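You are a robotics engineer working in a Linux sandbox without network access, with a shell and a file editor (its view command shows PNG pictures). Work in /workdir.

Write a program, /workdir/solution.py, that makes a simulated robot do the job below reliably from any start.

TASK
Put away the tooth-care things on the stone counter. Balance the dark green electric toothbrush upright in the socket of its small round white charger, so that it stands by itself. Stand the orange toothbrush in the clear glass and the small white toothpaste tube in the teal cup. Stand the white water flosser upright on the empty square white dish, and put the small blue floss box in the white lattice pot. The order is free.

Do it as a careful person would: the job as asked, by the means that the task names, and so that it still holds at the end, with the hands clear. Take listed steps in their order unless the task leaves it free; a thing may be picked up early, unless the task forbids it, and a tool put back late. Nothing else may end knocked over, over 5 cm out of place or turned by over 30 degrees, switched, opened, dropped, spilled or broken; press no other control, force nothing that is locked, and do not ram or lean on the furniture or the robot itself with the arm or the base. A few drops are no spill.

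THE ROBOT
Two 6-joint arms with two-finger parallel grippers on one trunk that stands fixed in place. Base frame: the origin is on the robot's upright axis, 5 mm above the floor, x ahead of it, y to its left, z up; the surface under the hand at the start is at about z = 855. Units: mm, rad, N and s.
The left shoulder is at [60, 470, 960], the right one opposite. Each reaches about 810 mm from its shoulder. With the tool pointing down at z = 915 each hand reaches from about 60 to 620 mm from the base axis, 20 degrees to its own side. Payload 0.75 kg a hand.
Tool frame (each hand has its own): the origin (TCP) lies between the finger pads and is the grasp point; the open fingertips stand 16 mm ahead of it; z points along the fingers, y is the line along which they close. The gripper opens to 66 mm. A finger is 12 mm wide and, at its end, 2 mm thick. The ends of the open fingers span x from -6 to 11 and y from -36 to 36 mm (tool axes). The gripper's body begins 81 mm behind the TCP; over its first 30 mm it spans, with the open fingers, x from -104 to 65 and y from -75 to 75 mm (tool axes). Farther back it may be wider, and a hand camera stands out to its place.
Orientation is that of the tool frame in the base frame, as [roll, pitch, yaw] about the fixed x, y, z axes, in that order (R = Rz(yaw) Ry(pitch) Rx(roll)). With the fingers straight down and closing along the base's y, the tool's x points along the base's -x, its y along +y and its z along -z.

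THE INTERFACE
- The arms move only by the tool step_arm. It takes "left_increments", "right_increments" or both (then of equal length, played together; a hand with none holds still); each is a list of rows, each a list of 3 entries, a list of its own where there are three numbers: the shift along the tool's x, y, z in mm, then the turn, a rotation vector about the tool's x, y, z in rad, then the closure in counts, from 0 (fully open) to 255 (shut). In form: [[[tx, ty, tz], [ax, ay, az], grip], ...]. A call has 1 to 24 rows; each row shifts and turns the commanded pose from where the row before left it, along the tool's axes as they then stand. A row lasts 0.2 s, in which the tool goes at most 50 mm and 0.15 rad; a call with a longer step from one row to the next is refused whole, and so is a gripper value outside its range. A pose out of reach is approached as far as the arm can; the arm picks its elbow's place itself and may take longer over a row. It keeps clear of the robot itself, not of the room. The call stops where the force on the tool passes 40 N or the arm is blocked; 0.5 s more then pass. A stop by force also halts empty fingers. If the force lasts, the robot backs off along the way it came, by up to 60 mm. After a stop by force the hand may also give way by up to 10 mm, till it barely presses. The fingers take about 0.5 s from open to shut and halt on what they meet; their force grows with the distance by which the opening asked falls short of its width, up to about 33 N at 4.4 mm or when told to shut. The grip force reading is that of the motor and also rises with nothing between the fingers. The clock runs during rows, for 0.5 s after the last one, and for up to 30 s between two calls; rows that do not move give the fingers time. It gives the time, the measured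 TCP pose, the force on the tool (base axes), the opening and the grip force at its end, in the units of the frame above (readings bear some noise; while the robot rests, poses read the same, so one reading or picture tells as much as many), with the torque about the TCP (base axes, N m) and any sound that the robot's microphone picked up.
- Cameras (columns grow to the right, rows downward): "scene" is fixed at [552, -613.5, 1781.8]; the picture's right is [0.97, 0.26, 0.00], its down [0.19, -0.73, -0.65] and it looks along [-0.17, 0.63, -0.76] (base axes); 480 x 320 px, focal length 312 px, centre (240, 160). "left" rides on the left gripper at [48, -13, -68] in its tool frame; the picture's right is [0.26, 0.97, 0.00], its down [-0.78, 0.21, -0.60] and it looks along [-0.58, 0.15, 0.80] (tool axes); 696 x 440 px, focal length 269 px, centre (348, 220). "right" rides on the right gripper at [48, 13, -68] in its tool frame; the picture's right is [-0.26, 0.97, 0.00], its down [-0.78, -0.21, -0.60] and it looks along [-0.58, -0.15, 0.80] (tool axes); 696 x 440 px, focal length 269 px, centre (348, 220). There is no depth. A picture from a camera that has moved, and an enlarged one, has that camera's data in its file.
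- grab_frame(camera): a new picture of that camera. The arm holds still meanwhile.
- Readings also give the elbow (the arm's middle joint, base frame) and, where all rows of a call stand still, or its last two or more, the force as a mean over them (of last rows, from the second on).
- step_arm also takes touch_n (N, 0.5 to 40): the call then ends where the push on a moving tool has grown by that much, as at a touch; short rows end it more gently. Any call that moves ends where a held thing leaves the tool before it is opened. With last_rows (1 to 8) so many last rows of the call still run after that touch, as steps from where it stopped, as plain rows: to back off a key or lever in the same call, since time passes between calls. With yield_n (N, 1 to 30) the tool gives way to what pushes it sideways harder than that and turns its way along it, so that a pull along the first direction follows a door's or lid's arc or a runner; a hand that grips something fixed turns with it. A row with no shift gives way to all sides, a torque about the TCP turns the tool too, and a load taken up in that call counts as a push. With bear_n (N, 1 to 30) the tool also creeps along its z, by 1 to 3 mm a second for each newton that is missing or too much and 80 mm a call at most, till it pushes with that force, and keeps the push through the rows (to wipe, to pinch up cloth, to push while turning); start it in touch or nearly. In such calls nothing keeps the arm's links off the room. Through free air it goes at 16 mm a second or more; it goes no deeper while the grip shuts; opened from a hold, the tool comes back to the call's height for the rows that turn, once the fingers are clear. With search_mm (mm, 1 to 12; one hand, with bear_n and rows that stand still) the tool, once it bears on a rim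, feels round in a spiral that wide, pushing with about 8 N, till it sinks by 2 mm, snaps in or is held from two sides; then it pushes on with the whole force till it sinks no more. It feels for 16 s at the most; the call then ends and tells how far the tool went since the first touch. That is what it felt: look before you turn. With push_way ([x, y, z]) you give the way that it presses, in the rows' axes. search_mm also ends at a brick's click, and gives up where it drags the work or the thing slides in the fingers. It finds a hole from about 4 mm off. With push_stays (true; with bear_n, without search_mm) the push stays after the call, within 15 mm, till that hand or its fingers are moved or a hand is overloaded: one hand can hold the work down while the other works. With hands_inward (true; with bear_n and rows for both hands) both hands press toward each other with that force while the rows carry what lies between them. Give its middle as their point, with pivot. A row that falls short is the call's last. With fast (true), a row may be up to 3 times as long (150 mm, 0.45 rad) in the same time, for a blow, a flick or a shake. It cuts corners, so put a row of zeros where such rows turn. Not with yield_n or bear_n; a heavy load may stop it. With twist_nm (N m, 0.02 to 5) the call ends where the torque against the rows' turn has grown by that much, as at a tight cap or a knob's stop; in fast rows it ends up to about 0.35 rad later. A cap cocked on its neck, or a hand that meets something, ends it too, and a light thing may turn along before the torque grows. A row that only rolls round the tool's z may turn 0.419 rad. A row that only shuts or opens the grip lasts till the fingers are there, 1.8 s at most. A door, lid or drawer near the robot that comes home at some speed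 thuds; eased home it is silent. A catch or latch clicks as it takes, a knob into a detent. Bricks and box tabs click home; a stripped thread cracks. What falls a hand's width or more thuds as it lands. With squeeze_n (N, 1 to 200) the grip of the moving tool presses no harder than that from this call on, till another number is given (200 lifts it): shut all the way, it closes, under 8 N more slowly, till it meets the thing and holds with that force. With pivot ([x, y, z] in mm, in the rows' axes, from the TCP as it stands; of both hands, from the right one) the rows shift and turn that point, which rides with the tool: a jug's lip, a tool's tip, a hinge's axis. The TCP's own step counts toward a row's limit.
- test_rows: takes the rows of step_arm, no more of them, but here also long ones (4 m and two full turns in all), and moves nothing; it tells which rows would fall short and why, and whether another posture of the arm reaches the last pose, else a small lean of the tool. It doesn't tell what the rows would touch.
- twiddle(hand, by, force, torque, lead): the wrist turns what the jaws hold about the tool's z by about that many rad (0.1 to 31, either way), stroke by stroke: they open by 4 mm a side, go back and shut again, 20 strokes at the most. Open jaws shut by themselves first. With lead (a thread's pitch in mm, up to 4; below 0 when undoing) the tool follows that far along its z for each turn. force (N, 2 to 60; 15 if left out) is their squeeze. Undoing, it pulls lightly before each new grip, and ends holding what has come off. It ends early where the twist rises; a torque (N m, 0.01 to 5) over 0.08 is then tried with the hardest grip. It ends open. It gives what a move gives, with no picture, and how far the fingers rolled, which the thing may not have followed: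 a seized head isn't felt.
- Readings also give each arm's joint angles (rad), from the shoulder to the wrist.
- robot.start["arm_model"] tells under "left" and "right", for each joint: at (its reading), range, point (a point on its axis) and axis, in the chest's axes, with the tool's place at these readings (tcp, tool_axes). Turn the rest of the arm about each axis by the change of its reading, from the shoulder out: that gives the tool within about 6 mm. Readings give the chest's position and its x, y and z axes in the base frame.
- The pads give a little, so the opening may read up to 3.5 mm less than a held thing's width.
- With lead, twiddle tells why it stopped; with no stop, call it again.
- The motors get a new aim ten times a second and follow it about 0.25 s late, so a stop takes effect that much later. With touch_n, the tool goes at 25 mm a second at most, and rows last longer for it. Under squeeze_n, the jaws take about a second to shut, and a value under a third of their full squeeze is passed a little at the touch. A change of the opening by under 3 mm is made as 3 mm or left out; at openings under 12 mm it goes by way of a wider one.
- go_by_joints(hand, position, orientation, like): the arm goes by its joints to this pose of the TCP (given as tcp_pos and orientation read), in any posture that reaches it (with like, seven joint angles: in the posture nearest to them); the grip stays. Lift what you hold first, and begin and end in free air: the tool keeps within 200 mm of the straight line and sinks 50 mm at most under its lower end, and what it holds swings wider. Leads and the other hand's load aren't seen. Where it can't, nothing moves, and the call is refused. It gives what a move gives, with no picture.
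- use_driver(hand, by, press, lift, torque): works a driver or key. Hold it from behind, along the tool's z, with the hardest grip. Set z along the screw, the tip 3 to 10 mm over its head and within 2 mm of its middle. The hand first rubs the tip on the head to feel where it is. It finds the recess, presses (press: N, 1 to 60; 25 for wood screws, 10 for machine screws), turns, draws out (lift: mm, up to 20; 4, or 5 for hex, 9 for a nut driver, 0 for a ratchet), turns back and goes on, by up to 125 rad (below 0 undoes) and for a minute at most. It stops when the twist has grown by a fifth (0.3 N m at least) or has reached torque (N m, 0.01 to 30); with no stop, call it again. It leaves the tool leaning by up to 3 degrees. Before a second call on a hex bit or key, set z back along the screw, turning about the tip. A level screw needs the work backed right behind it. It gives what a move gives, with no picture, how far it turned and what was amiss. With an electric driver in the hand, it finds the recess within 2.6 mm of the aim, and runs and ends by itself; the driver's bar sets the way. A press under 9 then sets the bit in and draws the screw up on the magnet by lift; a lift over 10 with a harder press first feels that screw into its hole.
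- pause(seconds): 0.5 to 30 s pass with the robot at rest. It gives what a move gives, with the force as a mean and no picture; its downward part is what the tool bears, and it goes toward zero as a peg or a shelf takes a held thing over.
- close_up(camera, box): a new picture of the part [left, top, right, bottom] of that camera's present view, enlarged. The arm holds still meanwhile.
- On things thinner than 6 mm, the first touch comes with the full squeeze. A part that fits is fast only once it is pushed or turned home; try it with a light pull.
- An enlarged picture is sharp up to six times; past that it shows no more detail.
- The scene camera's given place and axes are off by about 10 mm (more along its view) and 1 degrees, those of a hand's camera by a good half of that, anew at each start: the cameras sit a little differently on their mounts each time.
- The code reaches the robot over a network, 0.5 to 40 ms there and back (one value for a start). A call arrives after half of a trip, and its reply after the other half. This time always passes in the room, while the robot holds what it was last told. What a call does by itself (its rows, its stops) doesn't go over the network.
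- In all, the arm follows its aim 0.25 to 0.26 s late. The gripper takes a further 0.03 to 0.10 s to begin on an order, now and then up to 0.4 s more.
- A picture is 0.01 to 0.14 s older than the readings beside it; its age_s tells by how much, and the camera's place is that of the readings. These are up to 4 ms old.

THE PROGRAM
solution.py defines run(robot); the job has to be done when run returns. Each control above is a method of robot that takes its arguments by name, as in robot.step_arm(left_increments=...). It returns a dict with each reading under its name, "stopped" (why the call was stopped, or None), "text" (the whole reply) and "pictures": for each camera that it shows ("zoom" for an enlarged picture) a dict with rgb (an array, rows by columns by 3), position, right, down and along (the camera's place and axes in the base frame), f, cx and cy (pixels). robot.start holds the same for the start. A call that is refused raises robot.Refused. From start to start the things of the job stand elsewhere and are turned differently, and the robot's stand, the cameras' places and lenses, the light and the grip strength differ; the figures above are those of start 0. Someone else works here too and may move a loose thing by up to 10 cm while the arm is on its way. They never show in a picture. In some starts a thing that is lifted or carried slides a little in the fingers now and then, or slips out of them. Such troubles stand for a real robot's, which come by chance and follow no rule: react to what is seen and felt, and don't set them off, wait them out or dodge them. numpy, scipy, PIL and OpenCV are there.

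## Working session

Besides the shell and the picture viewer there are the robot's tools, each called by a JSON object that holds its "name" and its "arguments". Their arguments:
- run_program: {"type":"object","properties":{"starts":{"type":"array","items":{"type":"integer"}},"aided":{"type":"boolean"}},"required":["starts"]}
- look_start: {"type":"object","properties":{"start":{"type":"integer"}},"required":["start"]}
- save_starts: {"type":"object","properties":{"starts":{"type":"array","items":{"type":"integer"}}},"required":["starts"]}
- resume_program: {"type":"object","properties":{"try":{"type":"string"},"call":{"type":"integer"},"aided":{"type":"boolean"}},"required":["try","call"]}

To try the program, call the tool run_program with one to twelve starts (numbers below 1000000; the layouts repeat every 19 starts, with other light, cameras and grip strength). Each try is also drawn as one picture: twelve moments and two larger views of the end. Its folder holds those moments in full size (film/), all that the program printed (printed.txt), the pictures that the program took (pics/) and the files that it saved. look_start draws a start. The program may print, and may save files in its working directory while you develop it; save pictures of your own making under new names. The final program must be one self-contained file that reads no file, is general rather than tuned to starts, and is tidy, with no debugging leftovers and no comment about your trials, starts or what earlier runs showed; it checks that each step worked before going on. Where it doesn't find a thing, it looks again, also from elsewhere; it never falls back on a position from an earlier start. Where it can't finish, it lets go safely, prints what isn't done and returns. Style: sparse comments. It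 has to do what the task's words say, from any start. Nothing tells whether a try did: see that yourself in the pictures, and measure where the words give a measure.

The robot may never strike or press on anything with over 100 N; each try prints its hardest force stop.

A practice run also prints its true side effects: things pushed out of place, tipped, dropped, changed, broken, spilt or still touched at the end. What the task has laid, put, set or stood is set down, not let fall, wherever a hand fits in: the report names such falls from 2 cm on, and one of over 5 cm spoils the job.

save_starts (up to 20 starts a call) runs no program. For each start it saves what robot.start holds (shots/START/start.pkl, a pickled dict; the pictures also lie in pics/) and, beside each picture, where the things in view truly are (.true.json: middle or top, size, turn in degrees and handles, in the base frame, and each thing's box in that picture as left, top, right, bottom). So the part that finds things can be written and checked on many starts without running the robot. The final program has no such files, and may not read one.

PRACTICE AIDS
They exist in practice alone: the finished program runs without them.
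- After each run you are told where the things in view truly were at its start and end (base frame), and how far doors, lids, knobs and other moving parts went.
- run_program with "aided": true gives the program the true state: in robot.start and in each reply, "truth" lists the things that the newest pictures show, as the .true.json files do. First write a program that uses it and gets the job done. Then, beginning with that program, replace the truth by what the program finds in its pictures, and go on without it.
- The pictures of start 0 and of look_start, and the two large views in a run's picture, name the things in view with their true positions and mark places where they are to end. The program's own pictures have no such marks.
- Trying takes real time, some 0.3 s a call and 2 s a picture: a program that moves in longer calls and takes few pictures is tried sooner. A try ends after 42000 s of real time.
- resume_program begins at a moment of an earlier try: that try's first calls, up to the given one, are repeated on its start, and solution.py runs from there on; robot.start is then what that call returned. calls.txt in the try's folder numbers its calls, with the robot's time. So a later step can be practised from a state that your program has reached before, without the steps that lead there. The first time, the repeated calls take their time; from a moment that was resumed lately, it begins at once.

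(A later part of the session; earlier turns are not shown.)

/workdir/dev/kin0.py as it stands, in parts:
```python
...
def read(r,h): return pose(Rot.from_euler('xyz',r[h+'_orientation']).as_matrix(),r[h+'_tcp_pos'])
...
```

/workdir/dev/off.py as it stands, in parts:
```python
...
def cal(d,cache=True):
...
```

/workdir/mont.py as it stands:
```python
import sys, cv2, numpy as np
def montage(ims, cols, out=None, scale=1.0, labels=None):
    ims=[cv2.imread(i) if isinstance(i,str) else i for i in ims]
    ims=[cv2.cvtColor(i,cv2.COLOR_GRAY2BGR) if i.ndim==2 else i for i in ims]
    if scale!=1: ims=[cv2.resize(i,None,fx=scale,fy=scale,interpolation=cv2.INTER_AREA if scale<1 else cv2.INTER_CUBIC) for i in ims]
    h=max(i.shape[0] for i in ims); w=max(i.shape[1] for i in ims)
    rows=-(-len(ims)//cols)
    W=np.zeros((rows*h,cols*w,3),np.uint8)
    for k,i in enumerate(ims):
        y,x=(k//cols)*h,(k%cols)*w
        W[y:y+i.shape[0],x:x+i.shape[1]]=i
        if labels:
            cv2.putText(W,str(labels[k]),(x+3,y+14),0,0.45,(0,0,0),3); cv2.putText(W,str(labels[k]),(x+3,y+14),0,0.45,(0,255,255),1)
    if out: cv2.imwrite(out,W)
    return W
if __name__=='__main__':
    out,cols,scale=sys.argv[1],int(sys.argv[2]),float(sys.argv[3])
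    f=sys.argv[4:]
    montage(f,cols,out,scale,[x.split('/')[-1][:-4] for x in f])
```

View /workdir/v/a.png

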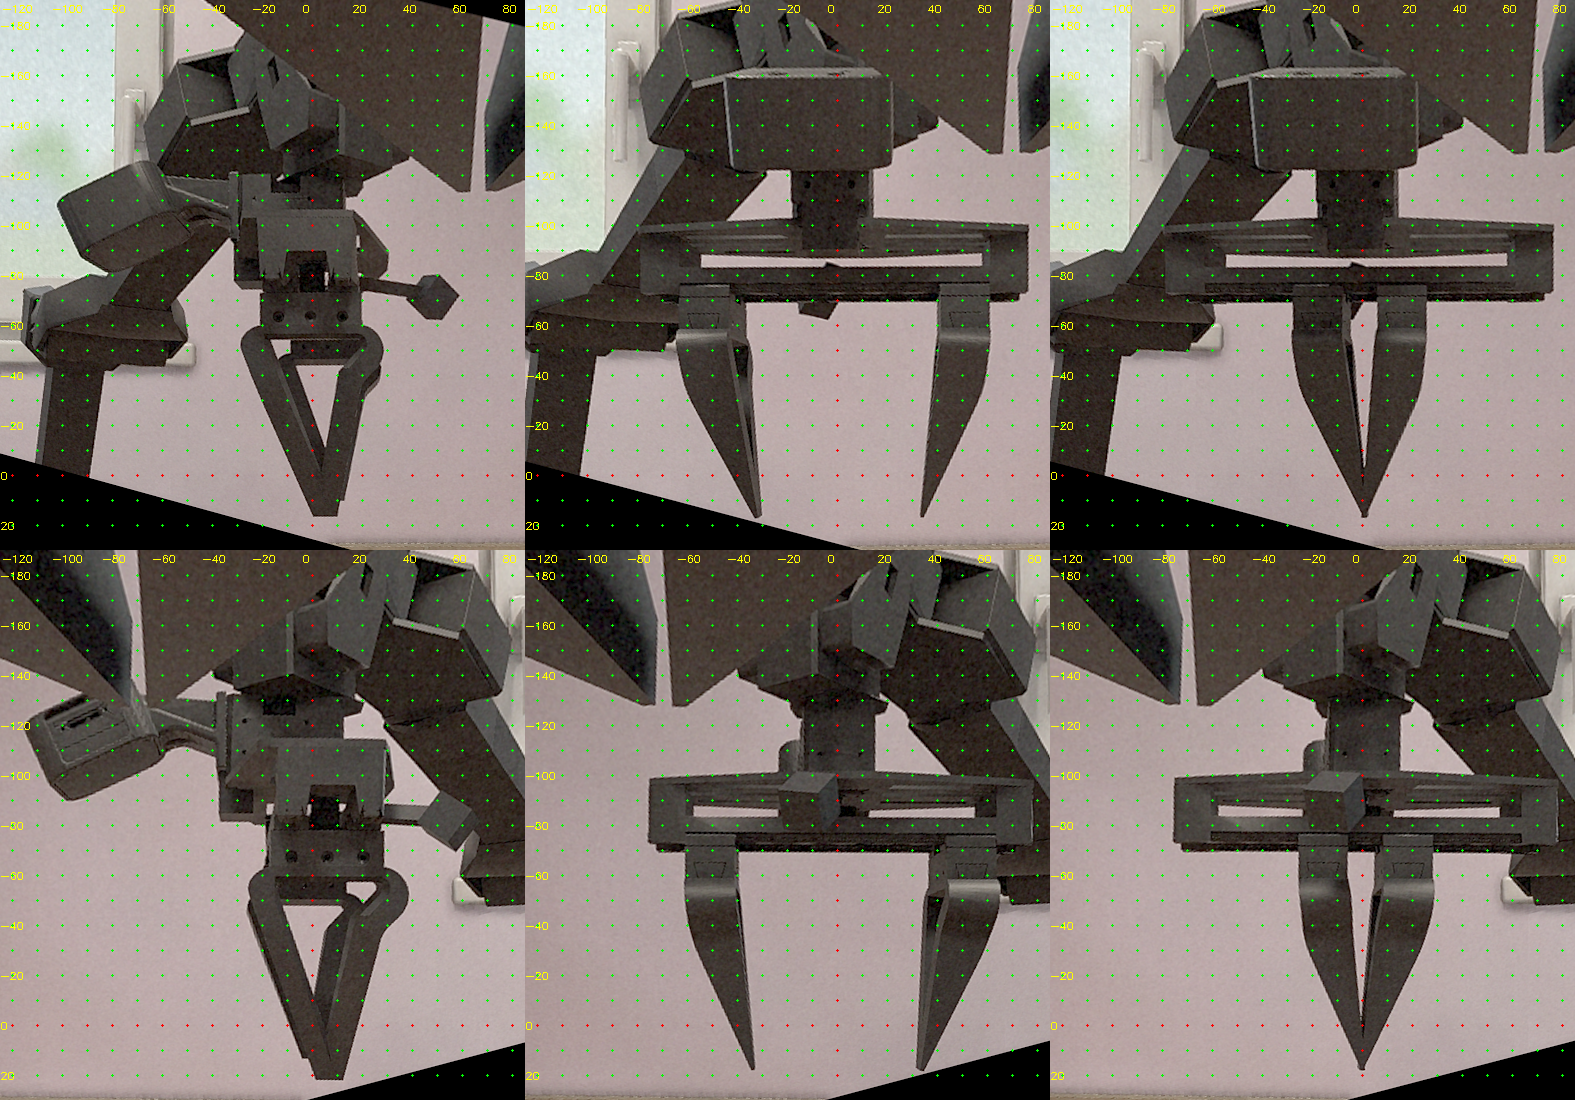

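```bash
cd /workdir && ls && wc -l src/*.py dev/*.py && cat src/a_geometry.py src/b_arm.py
```

```text
dev
mont.py
pics
runs
shots
solution.py
src
start0
v
   88 src/a_geometry.py
   87 src/b_arm.py
  178 src/c_stone.py
   52 dev/collect1.py
   49 dev/collect2.py
   56 dev/kin0.py
   16 dev/off.py
   37 dev/run2.py
   27 dev/run3.py
   31 dev/t1.py
   63 dev/t2.py
   24 dev/t3.py
   39 dev/t4.py
   10 dev/t5.py
   24 dev/t6.py
  781 total
"""Puts away the tooth-care things on the stone counter.

The pattern of the stone serves as a map that gives every picture's true viewpoint and calibrates both arms.
Things are found and followed by fitting their shapes to several pictures. Units: mm, rad, N.
"""
import itertools

import cv2
import numpy as np
from scipy.optimize import least_squares
from scipy.spatial import ConvexHull
from scipy.spatial.transform import Rotation

inv, norm, rad = np.linalg.inv, np.linalg.norm, np.radians
UP = np.array([0., 0., 1.])


# ---------------------------------------------------------------- geometry

def turn(vector):
    return cv2.Rodrigues(np.asarray(vector, float))[0]


def turn_vector(R):
    return Rotation.from_matrix(R).as_rotvec()


def rot_x(a):
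    return turn([a, 0, 0])


def rot_y(a):
    return turn([0, a, 0])


def rot_z(a):
    return turn([0, 0, a])


def frame(R=np.eye(3), p=(0, 0, 0)):
    T = np.eye(4)
    T[:3, :3], T[:3, 3] = R, p
    return T


def shifted(T, by):
    return frame(T[:3, :3], T[:3, 3] + by)


def nudged(T, step):
    return T @ frame(turn(step[:3]), step[3:6])


def apply(T, points):
    return np.asarray(points, float) @ T[:3, :3].T + T[:3, 3]


def unit(v):
    return v / (norm(v, axis=-1, keepdims=True) + 1e-12)


def apart(A, B):
    return norm(A[:3, 3] - B[:3, 3]), np.arccos(np.clip(((A[:3, :3] * B[:3, :3]).sum() - 1) / 2, -1, 1))


def between(A, B, mm, angle):
    distance, swing = apart(A, B)
    n = int(max(distance / mm, swing / angle)) + 1
    w = turn_vector(A[:3, :3].T @ B[:3, :3])
    return [frame(A[:3, :3] @ turn(w * s), A[:3, 3] * (1 - s) + B[:3, 3] * s) for s in np.arange(1, n + 1) / n]


def pointing(yaw, pitch, roll=0.):
    return rot_z(yaw) @ rot_y(np.pi / 2 + pitch) @ rot_z(roll)


def bearing(v):
    return np.arctan2(v[1], v[0])


def lean(T):
    return np.arccos(np.clip(T[2, 2], -1, 1))


def blur(a, sigma):
    return cv2.GaussianBlur(a, (0, 0), sigma)


# ---------------------------------------------------------------- arm model

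UPPER_ARM, FOREARM, HAND, ELBOW_BEND = 305.85, 300., 199.8, 0.196
FULL_OPENING = 66.


class Arm:
    """Kinematics in true joint angles; the motors read these less `offset`."""

    def __init__(self, name, start):
        self.name = name
        self.side = 1 if name == 'left' else -1
        model = start['arm_model'][name]
        self.shoulder = np.add(model['point'][1], start['chest position'])
        self.low, self.high = np.delete(model['range'], 2, 0).T
        self.errors = np.zeros(12)
        self.doubt = np.diag(np.r_[rad([1.5, 1.5, 1.5, 3, 3, 3]), rad([.6] * 3), [6.] * 3] ** 2)
        self.update(start)
        self.mount = inv(self.tool(self.motors)) @ camera_frame(start['pictures'][name])
        self.aim = self.motors.copy()
        self.last_fix = self.motors.copy()
        self.closure = 0
        self.load = None
        self.hold = None

    def update(self, reply):
        T = frame(Rotation.from_euler('xyz', reply[self.name + '_orientation']).as_matrix(),
                  reply[self.name + '_tcp_pos'])
        angles = np.delete(reply[self.name + '_joint angles'], 2)

        def misfit(q):
            D = inv(T) @ self.tool(q)
            return np.r_[D[:3, 3] / .1, D[[2, 0, 1], [1, 2, 0]] / 4e-4, (q - angles) / 1e-3]
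        self.motors = least_squares(misfit, angles, method='lm').x
        self.opening = reply[self.name + '_grip_width']
        self.force = np.array(reply[self.name + '_ft_force'])

    @property
    def offset(self):
        return self.errors[:6]

    @property
    def q(self):
        return self.motors + self.offset

    @property
    def pose(self):
        return self.tool(self.q)

    def elbow(self, q):
        a, b = -self.side * q[0], q[1] + ELBOW_BEND
        return self.shoulder + UPPER_ARM * np.array([np.cos(a) * np.sin(b), np.sin(a) * np.sin(b), np.cos(b)])

    def tool(self, q):
        s = -self.side
        fore = rot_z(s * q[0]) @ rot_y(q[1] + q[2])
        R = fore @ rot_z(s * q[3]) @ rot_y(q[4]) @ rot_z(s * q[5])
        return frame(R, self.elbow(q) + fore[:, 2] * FOREARM + R[:, 2] * HAND)

    def camera(self, motors, errors):
        return nudged(self.tool(motors + errors[:6]) @ self.mount, errors[6:])

    def postures(self, T, spare=.07):
        """The elbow-up joint angles that reach T."""
        s = -self.side
        w = T[:3, 3] - T[:3, 2] * HAND - self.shoulder
        c = (w @ w - UPPER_ARM ** 2 - FOREARM ** 2) / (2 * UPPER_ARM * FOREARM)
        if abs(c) > np.cos(3 * spare):
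            return []
        bend = np.arccos(c)
        lift = np.arctan2(np.hypot(w[0], w[1]), w[2]) - np.arctan2(FOREARM * np.sin(bend), UPPER_ARM + FOREARM * c)
        M = (rot_z(bearing(w)) @ rot_y(lift + bend)).T @ T[:3, :3]
        found = []
        for g in (1, -1):
            q = np.array([s * bearing(w), lift - ELBOW_BEND, bend + ELBOW_BEND, s * bearing(g * M[:, 2]),
                          g * np.arccos(np.clip(M[2, 2], -1, 1)), s * np.arctan2(g * M[2, 1], -g * M[2, 0])])
            margin = spare + np.abs(self.offset)
            if (q > self.low + margin).all() and (q < self.high - margin).all():
                found.append(q)
        return found

    def looking(self, place, target, roll):
        """The tool pose at `place` that has `target` in the free part of the hand camera's view."""
        d = unit(np.asarray(target, float) - place)
        return frame(pointing(bearing(d), -np.arcsin(d[2]), roll) @ rot_y(rad(13)), place)
```

```bash
cd /workdir && cat src/c_stone.py && cat dev/collect2.py dev/off.py dev/run3.py
```

```text
# ---------------------------------------------------------------- pictures and the map of the stone

def camera_frame(picture):
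    u, _, v = np.linalg.svd(np.stack([picture['right'], picture['down'], picture['along']], 1))
    return frame(u @ v, picture['position'])


class View:
    def __init__(self, picture, arm=None):
        self.rgb = np.asarray(picture['rgb'])
        self.f = picture['f']
        self.centre = np.array([picture['cx'], picture['cy']]) - .5
        self.T = camera_frame(picture)
        self.arm = arm
        if arm:
            self.motors = arm.motors.copy()
            self.T = arm.camera(arm.motors, arm.errors)

    @property
    def size(self):
        return np.array(self.rgb.shape[1::-1])

    def depth(self, points):
        return (points - self.T[:3, 3]) @ self.T[:3, 2]

    def project(self, points, T=None):
        T = self.T if T is None else T
        p = (points - T[:3, 3]) @ T[:3, :3]
        return p[..., :2] / np.maximum(p[..., 2:], 1.) * self.f + self.centre

    def cast(self, pixels, z, T=None):
        T = self.T if T is None else T
        rays = np.c_[(pixels - self.centre) / self.f, np.ones(len(pixels))] @ T[:3, :3].T
        return T[:3, 3] + rays * ((z - T[2, 3]) / rays[:, 2:])

    def from_above(self, image, z, corner, shape, cell):
        """`image` laid onto the level plane at z; rows run along x and columns along y."""
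        K = np.array([[self.f, 0, self.centre[0]], [0, self.f, self.centre[1]], [0, 0, 1]])
        H = K @ self.T[:3, :3].T @ np.c_[[0, cell, 0], [cell, 0, 0], np.r_[corner, z] - self.T[:3, 3]]
        flat = cv2.warpPerspective(image, H, (int(shape[1]), int(shape[0])),
                                   flags=cv2.INTER_LINEAR | cv2.WARP_INVERSE_MAP)
        i, j = np.ogrid[:shape[0], :shape[1]]
        flat[H[2, 0] * j + H[2, 1] * i + H[2, 2] < 20] = 0
        return flat

    def smooth_stone(self):
        c = blur(self.rgb.astype(np.float32), 1.)
        logs = np.log(c + 8)
        steep = np.hypot(cv2.Sobel(logs, -1, 1, 0), cv2.Sobel(logs, -1, 0, 1)).max(2) > .26
        r, g, b = cv2.split(c)
        warm = (r > .97 * g) & (g > .95 * b) & (r > 1.1 * b) & (r > 60)
        return cv2.erode((warm & ~steep).astype(np.uint8), np.ones((5, 5), np.uint8))


def match_patches(pattern, mask, wanted, wanted_mask, half, reach, step, least):
    """Rows of (row, column, shift along rows, shift along columns) of the patches found again in `wanted`."""
    side = 2 * half
    usable = (cv2.blur(mask, (side, side)) > .6) & (cv2.blur(wanted_mask, (side, side)) > .35)
    padded = np.pad(wanted, reach)
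    energy = cv2.boxFilter(padded * padded, -1, (side, side), normalize=False)
    found = []
    for i, j in np.argwhere(usable[half:-half:step, half:-half:step]) * step + half:
        patch = pattern[i - half:i + half, j - half:j + half]
        own = (patch * patch).sum()
        c = cv2.matchTemplate(padded[i - half:i + half + 2 * reach, j - half:j + half + 2 * reach], patch, cv2.TM_CCORR)
        c /= np.sqrt(np.maximum(energy[i:i + 2 * reach + 1, j:j + 2 * reach + 1], .3 * own) * own) + 1e-6
        y, x = np.unravel_index(c.argmax(), c.shape)
        if c[y, x] > least and 0 < min(x, y) and max(x, y) < 2 * reach:
            found.append([i - .5, j - .5, y - reach + peak_shift(*c[y - 1:y + 2, x]),
                          x - reach + peak_shift(*c[y, x - 1:x + 2])])
    return np.reshape(found, (-1, 4))


def peak_shift(before, at, after):
    return .5 * (before - after) / (before - 2 * at + after - 1e-9)


class Stone:
    """The counter top's height and its pattern, at 1 mm a cell."""
    CORNER, SHAPE = np.array([240., -900.]), (720, 1800)

    def __init__(self, z, views):
        self.z = z
        total, weight = np.zeros((2, *self.SHAPE), np.float32)
        for view in views:
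            pattern, mask = self.pattern_in(view)
            share = 1 if view.arm else 3
            total += share * pattern
            weight += share * mask
        self.pattern = total / (weight + .5)
        self.mask = (weight > 0).astype(np.float32)

    def pattern_in(self, view):
        if not hasattr(view, 'stone'):
            view.stone = cv2.merge([np.log(view.rgb.astype(np.float32) + 8).mean(2),
                                    view.smooth_stone().astype(np.float32)])
        grey, mask = cv2.split(view.from_above(view.stone, self.z, self.CORNER, self.SHAPE, 1))
        x, y, h = (view.T[:3, 3] - np.r_[self.CORNER, self.z])
        i, j = np.ogrid[:self.SHAPE[0], :self.SHAPE[1]]
        sharp = (i - x) ** 2 + (j - y) ** 2 + h * h < 6 * view.f * h
        mask = ((mask > .99) & sharp).astype(np.float32)
        fine, wide = (blur(grey * mask, s) / (blur(mask, s) + 1e-6) for s in (1.2, 5))
        return np.tanh((fine - wide) * mask / .025), mask

    def pairs(self, view, coarse):
        """Pixels of `view` and the points of the map that they show."""
        layers = [*self.pattern_in(view), self.pattern, self.mask]
        if coarse:
            layers = [np.ascontiguousarray(blur(a, 1.5)[::2, ::2]) for a in layers]
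            found = 2 * match_patches(*layers, half=17, reach=45, step=9, least=.4)
        else:
            found = match_patches(*layers, half=17, reach=9, step=14, least=.5)
        if len(found) < 10:
            return None
        seen, true = found[:, :2] + self.CORNER, found[:, :2] + found[:, 2:] + self.CORNER
        agree = cv2.findHomography(seen, true, cv2.RANSAC, 4. if coarse else 1.2, maxIters=4000)[1].ravel() > 0
        if agree.sum() < (16 if coarse else 10):
            return None
        level = np.full(agree.sum(), self.z)
        return view.project(np.c_[seen[agree], level]), np.c_[true[agree], level]

    def locate(self, view, stages=(False,), mm=3., angle=.01):
        """Corrects view.T by the pattern and returns the matches, or None."""
        expected = view.T
        spread = np.repeat([angle, mm], 3)
        for coarse in stages:
            found = self.pairs(view, coarse)
            if found is None:
                view.T = expected
                return None
            pixels, points = found
            fit = least_squares(lambda x: np.r_[(view.project(points, nudged(expected, x * spread)) - pixels).ravel(), x],
                                np.zeros(6), loss='soft_l1', f_scale=2. if coarse else 1.)
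            view.T = nudged(expected, fit.x * spread)
        if np.abs(fit.x).max() > 4 or np.median(np.abs(fit.fun[:-6])) > 1:
            view.T = expected
            return None
        return found


def calibrate(overview, nominal, z, arms, views):
    """Finds the scene camera's pose, the counter's height and the arms' errors together."""
    spread = np.r_[rad([1.] * 3), 10, 10, 20, 30, np.sqrt(np.r_[np.diag(arms[0].doubt), np.diag(arms[1].doubt)])]
    x, matches, stone = np.zeros(31), {}, Stone(z, [overview])

    def errors_of(x, arm):
        return (x * spread)[7:].reshape(2, 12)[arms.index(arm)]

    def misfit(x):
        scene, level = nudged(nominal, (x * spread)[:6]), z + x[6] * spread[6]
        rows = [(v.project(overview.cast(there, level, scene), v.arm.camera(v.motors, errors_of(x, v.arm))) - here).ravel()
                for v, (here, there) in matches.items()]
        return np.concatenate(rows + [x])

    for _ in range(2):
        for view in views:
            sure = sum(v.arm is view.arm for v in matches) >= 4 and x.any()
            found = stone.locate(view) if sure else None
            found = found or stone.locate(view, (True, False, False), 25., .08)
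            matches.pop(view, None)
            if found:
                some = np.linspace(0, len(found[0]) - 1, min(len(found[0]), 60)).astype(int)
                matches[view] = found[0][some], overview.project(found[1][some])
        x = least_squares(misfit, x, loss='soft_l1', f_scale=5., max_nfev=15).x
        fit = least_squares(misfit, x, loss='cauchy', f_scale=2., max_nfev=15)
        x = fit.x
        overview.T = nudged(nominal, (x * spread)[:6])
        stone = Stone(z + x[6] * spread[6], [overview])
        for view in views:
            view.T = view.arm.camera(view.motors, errors_of(x, view.arm))
    doubt = inv(fit.jac.T @ fit.jac) * np.outer(spread, spread)
    for k, arm in enumerate(arms):
        arm.errors = errors_of(x, arm)
        arm.fitted_doubt = 4 * doubt[7 + 12 * k:19 + 12 * k, 7 + 12 * k:19 + 12 * k]
    placed = [view for view in views if stone.locate(view)]
    return Stone(stone.z, [overview] + placed), placed


import pickle, time
class Rig0:
    def __init__(s,robot):
        s.robot=robot; s.arms=[Arm(n,robot.start) for n in('left','right')]; s.last=robot.start
    def play(s,paths,rest=0,**kw):
        n=max(len(p) for p in paths.values())+rest
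        rows={}
        for a,p in paths.items():
            T0=a.tool(a.aim); R=[]
            for k in range(n):
                m=p[min(k,len(p)-1)]; T=a.tool(m); D=inv(T0)@T; T0=T
                R.append([D[:3,3].tolist(),turn_vector(D[:3,:3]).tolist(),a.closure])
            a.aim=m; rows[a.name+'_increments']=R
        for i in range(0,n,24):
            r=s.robot.step_arm(**{k:v[i:i+24] for k,v in rows.items()},**kw)
            if r['stopped']: print('STOP',r['stopped'])
        for a in s.arms: a.update(r)
        s.last=r
        return r
    def jp(s,a,m,mm=45,ang=.14):
        n=1
        while True:
            Q=[a.aim+(m-a.aim)*k/n for k in range(n+1)]; Ts=[a.tool(q) for q in Q]
            w=max(max(np.divide(apart(A,B),(mm,ang))) for A,B in zip(Ts,Ts[1:])); w=max(w,np.abs(m-a.aim).max()/n/.2)
            if w<=1: return Q[1:]
            n=int(n*w)+1
    def mosaic(s,n=4):
        base=View(s.robot.start['pictures']['scene']); W,H=base.size
        x,y,z=np.meshgrid(np.arange(260,960,20),np.arange(-900,900,20),[855,1100])
        u=base.project(np.stack([x,y,z],-1).reshape(-1,3))*n//base.size
        rgb=cv2.resize(base.rgb,None,fx=n,fy=n)
        for i,j in set(map(tuple,u.astype(int).tolist())):
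            if 0<=i<n and 0<=j<n:
                rgb[j*H:(j+1)*H,i*W:(i+1)*W]=s.robot.close_up(camera='scene',box=[float(v) for v in(W*i/n,H*j/n,W*(i+1)/n,H*(j+1)/n)])['pictures']['zoom']['rgb']
        p=dict(s.robot.start['pictures']['scene']); p.update(rgb=rgb,f=p['f']*n,cx=p['cx']*n,cy=p['cy']*n)
        return p
SWEEP=[[.99,-.35,1.67,-.12,1.26,.21],[.65,-.1,1.41,-.08,1.32,-1.17],[-.16,.42,.91,1.,1.65,-2.7],[-.33,.23,1.08,.78,1.81,-2.2],[-.3,-.52,1.72,.38,1.66,-.7],[-.14,-.6,1.83,.38,1.53,.81],[-.09,-.5,1.81,.99,1.42,1.49],[1.31,-.36,1.63,-.5,1.49,2.38]]
def sweep(rig,log):
    log['mosaic']=rig.mosaic(); ov=View(log['mosaic'])
    views=[]; log['sweep']=[]
    for a in rig.arms: a.closure=245
    for q in SWEEP:
        r=rig.play({a:rig.jp(a,np.array(q)) for a in rig.arms},1)
        for a in rig.arms:
            p=rig.robot.grab_frame(camera=a.name)['pictures'][a.name]; views.append(View(p,a)); log['sweep'].append((a.name,r,p))
    return ov,views
def zoom(rig,cam,view,X,k):
    u=view.project(np.array(X,float))+.5; h=view.size/k/2; u=np.clip(u,h,view.size-h)
    return rig.robot.close_up(camera=cam,box=[float(x) for x in np.r_[u-h,u+h]])['pictures']['zoom']
import pickle,json,sys,time,os,glob
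sys.path.insert(0,'/workdir')
from mont import montage
for f in sorted(glob.glob('/workdir/src/*.py')): exec(compile(open(f).read(),f,'exec'))
np.set_printoptions(linewidth=200,suppress=True,precision=2)
def cal(d,cache=True):
    L=pickle.load(open(d+'/log.pkl','rb'))
    if cache and os.path.exists(d+'/cal.pkl'): return (L,)+pickle.load(open(d+'/cal.pkl','rb'))
    A={n:Arm(n,L['start']) for n in('left','right')}; views=[]
    for n,r,p in L['sweep']:
        A[n].update(r); views.append(View(p,A[n]))
    ov=View(L['mosaic'])
    stone,placed=calibrate(ov,ov.T.copy(),855.,list(A.values()),views)
    for v in views+[ov]: v.__dict__.pop('stone',None)
    pickle.dump((A,ov,stone,placed),open(d+'/cal.pkl','wb'))
    return L,A,ov,stone,placed
def run(robot):
    np.set_printoptions(linewidth=200,suppress=True,precision=1)
    rig=Rig0(robot); L,R=rig.arms
    def go(d):
        return rig.play({a:rig.jp(a,min(a.postures(T),key=lambda q:np.abs(q-a.aim).max())-a.offset) for a,T in d.items()},1)
    T=frame(pointing(-.3,rad(40)),[620,300,1060])
    go({L:shifted(T,[0,0,60])}); go({L:T}); q0=L.aim.copy()
    def show(tag):
        T0=L.tool(L.motors); J=[]
        for j in range(6):
            T1=L.tool(L.motors+np.eye(6)[j]*1e-4); J.append(np.r_[(T1[:3,3]-T0[:3,3])/1e3,turn_vector(T1[:3,:3]@T0[:3,:3].T)]/1e-4)
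        tau=np.array(J)@np.r_[L.force,rig.last['left_wrist_torque']]
        f=lambda a,p='%6.1f':''.join(p%x for x in a)
        print('%-5s'%tag,'aim',f(1e3*(L.aim-q0),'%4.0f'),' q',f(1e3*(L.motors-q0)),' dp',f(T0[:3,3]-L.tool(L.aim)[:3,3]),' tau',f(tau))
    show('start')
    for k in range(2): rig.play({L:[L.aim]},3); show('rest')
    for s,n in((2,6),(-2,12),(6,3),(-6,5)):
        for k in range(n): rig.play({L:[L.aim+s*1e-3]}); show('all')
        rig.play({L:[L.aim]},3); show('rest')
    go({L:shifted(T,[0,0,30])}); show('up')
    for z in(25,20,15,10,8,6,4,2,0,2,4,6,8,10,15,20):
        go({L:shifted(T,[0,0,z])}); show('z%d'%z)
    go({L:T}); show('down')
    for y in(1,2,3,4,3,2,1,0):
        go({L:shifted(T,[0,y,0])}); show('y%d'%y)
    for y in(1,2,3,4,3,2,1,0):
        go({L:shifted(T,[y,0,0])}); show('x%d'%y)
```

```bash
cd /workdir && ls shots shots/0 shots/0/pics runs runs/* | head -100; cat shots/0/pics/*scene*.true.json | head -150; ls v | head -50
```

```text
runs:
002_start7
003_start0
004_start12
005_start12

runs/002_start7:
calls.txt
film
film.png
pics
printed.txt
solution.py

runs/003_start0:
calls.txt
film
film.png
loc.pkl
log.pkl
pics
poses_left.pkl
printed.txt
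solution.py

runs/004_start12:
cal.pkl
calls.txt
film
film.png
log.pkl
pics
printed.txt
solution.py

runs/005_start12:
calls.txt
film
film.png
pics
printed.txt
solution.py

shots:
0
1
10
11
12
13
14
15
16
17
18
19
2
3
4
5
6
7
8
9

shots/0:
pics
start.pkl

shots/0/pics:
000_left.json
000_left.png
000_left.true.json
000_right.json
000_right.png
000_right.true.json
000_scene.json
000_scene.png
000_scene.true.json
{"time_s": 0.0, "things": [{"name": "electric toothbrush", "centre": [568.0, 121.0, 966.0], "size": [30.0, 30.0, 222.0], "yaw": 83.0, "tilt": 0, "foot_top_z": [855.0, 1077.0], "box": [289, 138, 304, 184]}, {"name": "toothbrush charger", "top": [696.0, 176.0, 867.0], "size": [32.0, 32.0], "yaw": -97.0}, {"name": "toothbrush", "centre": [472.0, 134.0, 860.0], "size": [180.0, 15.0, 11.0], "yaw": 83.0, "tilt": 6, "foot_top_z": [853.0, 867.0], "box": [259, 155, 278, 191]}, {"name": "tooth glass", "centre": [485.0, 280.0, 905.0], "size": [72.0, 70.0, 100.0], "yaw": -100.0, "tilt": 0, "foot_top_z": [855.0, 955.0], "box": [272, 123, 291, 153]}, {"name": "toothpaste tube", "centre": [539.0, 360.0, 898.0], "size": [32.0, 21.0, 87.0], "yaw": -3.0, "tilt": 0, "foot_top_z": [855.0, 942.0], "box": [293, 121, 302, 138]}, {"name": "rinsing cup", "centre": [626.0, 365.0, 905.0], "size": [72.0, 70.0, 100.0], "yaw": 140.0, "tilt": 0, "foot_top_z": [855.0, 955.0], "box": [309, 116, 330, 145]}, {"name": "water flosser", "centre": [502.0, -266.0, 972.0], "size": [60.0, 87.0, 234.0], "yaw": -104.0, "tilt": 0, "foot_top_z": [855.0, 1089.0], "box": [237, 240, 269, 286]}, {"name": "tablet dish", "centre": [550.0, -36.0, 859.0], "size": [110.0, 110.0, 8.0], "yaw": -89.0, "tilt": 0, "foot_top_z": [855.0, 863.0], "box": [263, 199, 298, 231]}, {"name": "dental floss box", "centre": [484.0, 442.0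, 862.0], "size": [46.0, 46.0, 13.0], "yaw": 88.0, "tilt": 0, "foot_top_z": [855.0, 868.0]}, {"name": "lattice pot", "centre": [635.0, 478.0, 895.0], "size": [78.0, 78.0, 79.0], "yaw": -14.0, "tilt": 0, "foot_top_z": [855.0, 934.0], "box": [312, 103, 334, 122]}, {"name": "blue dental floss lid", "centre": [484.0, 442.0, 871.0], "handles": [[508.0, 441.0, 871.0]], "moves": "turns", "axis": [-0.04, -1.0, 0.0], "pivot": [461.0, 443.0, 868.0], "now": -0.0, "shut_open": [0.0, 120.0], "box": [280, 115, 292, 124]}, {"name": "nail gel brush", "centre": [592.0, -602.0, 861.0], "size": [151.0, 11.0, 11.0], "yaw": 87.0, "tilt": 0, "foot_top_z": [855.0, 866.0]}, {"name": "make-up sponge", "centre": [561.0, -674.0, 867.0], "corners": [[546.0, -647.0, 867.0], [541.0, -696.0, 867.0], [576.0, -700.0, 867.0], [581.0, -650.0, 867.0]], "top_z": 879.0}, {"name": "make-up brush", "centre": [592.0, -335.0, 870.0], "size": [164.0, 30.0, 30.0], "yaw": 85.0, "tilt": 9, "foot_top_z": [853.0, 887.0], "box": [270, 278, 288, 320]}]}a.png
b.png
sc0.png
sc1.png
sc2.png
sc3.png
```

View /workdir/start0/pics/000_scene.png

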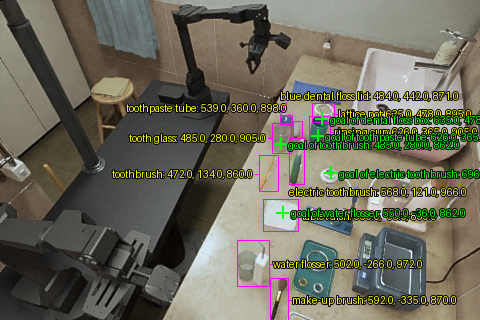

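```bash
cd /workdir && cat > dev/v1.py <<'E'
exec(open('/workdir/dev/off.py').read())
L,A,ov,stone,placed=cal('runs/004_start12')
from PIL import Image
Image.fromarray(ov.rgb).save('v/a.png')
montage([v.rgb for v in placed if v.arm.name=='left'],3,'v/b.png',0.9)
print(ov.rgb.shape)
for t in L['start']['truth']: print(t)
E
python3 dev/v1.py; cat mont.py; cat dev/run2.py
```

```text
(1280, 1920, 3)
{'name': 'electric toothbrush', 'centre': [571.0, -188.0, 978.0], 'size': [30.0, 30.0, 222.0], 'yaw': 93.0, 'tilt': 0, 'foot_top_z': [867.0, 1089.0]}
{'name': 'toothbrush charger', 'top': [686.0, -111.0, 879.0], 'size': [32.0, 32.0], 'yaw': -86.0}
{'name': 'toothbrush', 'centre': [473.0, -192.0, 872.0], 'size': [180.0, 15.0, 11.0], 'yaw': 93.0, 'tilt': 6, 'foot_top_z': [866.0, 879.0]}
{'name': 'tooth glass', 'centre': [547.0, -111.0, 918.0], 'size': [72.0, 70.0, 100.0], 'yaw': 180.0, 'tilt': 0, 'foot_top_z': [867.0, 968.0]}
{'name': 'toothpaste tube', 'centre': [479.0, -43.0, 911.0], 'size': [32.0, 21.0, 87.0], 'yaw': -81.0, 'tilt': 0, 'foot_top_z': [867.0, 954.0]}
{'name': 'rinsing cup', 'centre': [561.0, 27.0, 918.0], 'size': [72.0, 70.0, 100.0], 'yaw': 86.0, 'tilt': 0, 'foot_top_z': [867.0, 968.0]}
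{'name': 'water flosser', 'centre': [547.0, -532.0, 985.0], 'size': [60.0, 87.0, 234.0], 'yaw': -118.0, 'tilt': 0, 'foot_top_z': [867.0, 1102.0]}
{'name': 'tablet dish', 'centre': [575.0, -303.0, 871.0], 'size': [110.0, 110.0, 8.0], 'yaw': 83.0, 'tilt': 0, 'foot_top_z': [867.0, 875.0]}
{'name': 'dental floss box', 'centre': [476.0, 237.0, 874.0], 'size': [49.0, 49.0, 14.0], 'yaw': -104.0, 'tilt': 0, 'foot_top_z': [867.0, 881.0]}
{'name': 'lattice pot', 'centre': [577.0, 228.0, 908.0], 'size': [79.0, 79.0, 80.0], 'yaw': 56.0, 'tilt': 0, 'foot_top_z': [867.0, 948.0]}
{'name': 'counter stop valve', 'centre': [450.0, 653.0, 967.0], 'handles': [[450.0, 646.0, 967.0]], 'moves': 'turns', 'axis': [-0.06, 1.0, 0.0], 'pivot': [449.0, 662.0, 967.0], 'now': 90.0, 'shut_open': [0.0, 90.0]}
{'name': 'polishing cloth', 'centre': [496.0, 378.0, 873.0], 'corners': [[368.0, 423.0, 870.0], [386.0, 304.0, 871.0], [625.0, 334.0, 871.0], [608.0, 453.0, 871.0]], 'top_z': 880.0, 'own_corners': [[625.0, 334.0, 871.0], [623.0, 338.0, 876.0], [385.0, 309.0, 876.0], [386.0, 304.0, 871.0]], 'lies_open': 0.52}
{'name': 'water flosser button', 'centre': [557.0, -538.0, 992.0], 'handles': [[554.0, -536.0, 992.0]], 'moves': 'slides', 'axis': [0.88, -0.48, 0.0], 'now': -0.0, 'shut_open': [0.0, 3.0]}
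{'name': 'blue dental floss lid', 'centre': [475.0, 238.0, 884.0], 'handles': [[450.0, 244.0, 885.0]], 'moves': 'turns', 'axis': [0.24, 0.97, 0.0], 'pivot': [500.0, 232.0, 882.0], 'now': -0.0, 'shut_open': [0.0, 120.0]}
import sys, cv2, numpy as np
def montage(ims, cols, out=None, scale=1.0, labels=None):
    ims=[cv2.imread(i) if isinstance(i,str) else i for i in ims]
    ims=[cv2.cvtColor(i,cv2.COLOR_GRAY2BGR) if i.ndim==2 else i for i in ims]
    if scale!=1: ims=[cv2.resize(i,None,fx=scale,fy=scale,interpolation=cv2.INTER_AREA if scale<1 else cv2.INTER_CUBIC) for i in ims]
    h=max(i.shape[0] for i in ims); w=max(i.shape[1] for i in ims)
    rows=-(-len(ims)//cols)
    W=np.zeros((rows*h,cols*w,3),np.uint8)
    for k,i in enumerate(ims):
        y,x=(k//cols)*h,(k%cols)*w
        W[y:y+i.shape[0],x:x+i.shape[1]]=i
        if labels:
            cv2.putText(W,str(labels[k]),(x+3,y+14),0,0.45,(0,0,0),3); cv2.putText(W,str(labels[k]),(x+3,y+14),0,0.45,(0,255,255),1)
    if out: cv2.imwrite(out,W)
    return W
if __name__=='__main__':
    out,cols,scale=sys.argv[1],int(sys.argv[2]),float(sys.argv[3])
    f=sys.argv[4:]
    montage(f,cols,out,scale,[x.split('/')[-1][:-4] for x in f])
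def run(robot):
    np.set_printoptions(linewidth=200,suppress=True,precision=2)
    rig=Rig0(robot); log={'start':robot.start,'shots':[]}
    t0=time.time()
    ov,views=sweep(rig,log); print('sweep',time.time()-t0,rig.last['time'])
    pickle.dump(log,open('log.pkl','wb'))
    stone,placed=calibrate(ov,ov.T.copy(),855.,rig.arms,views)
    print('cal',time.time()-t0,stone.z,len(placed))
    for a in rig.arms: print(np.degrees(a.errors[:9]),a.errors[9:])
    L,R=rig.arms
    def shot(a,tag,X=None,k=1):
        p=robot.grab_frame(camera=a.name)['pictures'][a.name]
        z=zoom(rig,a.name,View(p,a),X,k) if X is not None else None
        log['shots'].append((tag,a.name,rig.last,p,z))
    def go(d):
        return rig.play({a:rig.jp(a,min(a.postures(T),key=lambda q:np.abs(q-a.aim).max())-a.offset) for a,T in d.items()},1)
    for g in(0,80,140,190,225,255):
        L.closure=R.closure=g; rig.play({L:[L.aim],R:[R.aim]},2); shot(L,'own'); shot(R,'own')
    R.closure=245
    go({R:R.looking(np.array([380,-130,1190]),[380,130,1220],0),L:frame(pointing(-.8,np.pi/2-.2,0),[380,130,1150])})
    for yaw in(-np.pi,-np.pi*.75,-np.pi/2,-np.pi/4,0,np.pi/2):
        for g in((0,255) if abs(abs(yaw)-np.pi/2)<.1 else (0,)):
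            L.closure=g
            go({L:frame(pointing(yaw,np.pi/2,0),[340,130,1130])}); rig.play({L:[L.aim]},2)
            shot(R,'grip',[340,130,1200],2.)
    L.closure=0
    # fine positioning
    T=frame(pointing(-.3,rad(40)),[620,300,1060]); q=L.postures(T)[0]-L.offset
    go({L:shifted(T,[0,0,60])}); go({L:T})
    for d in([0,0,0],[3,0,0],[3,3,0],[0,0,0],[0,0,-5],[0,0,0]):
        G=shifted(T,d); q=L.postures(G)[0]-L.offset
        print('goal',d)
        for it in range(6):
            e=q-L.motors
            rig.play({L:[L.aim+e]})
            print('  ',L.pose[:3,3]-G[:3,3],'e',1e3*(q-L.motors),'lead',1e3*(L.aim-L.motors),L.force)
    pickle.dump(log,open('log.pkl','wb')); print(time.time()-t0)
```

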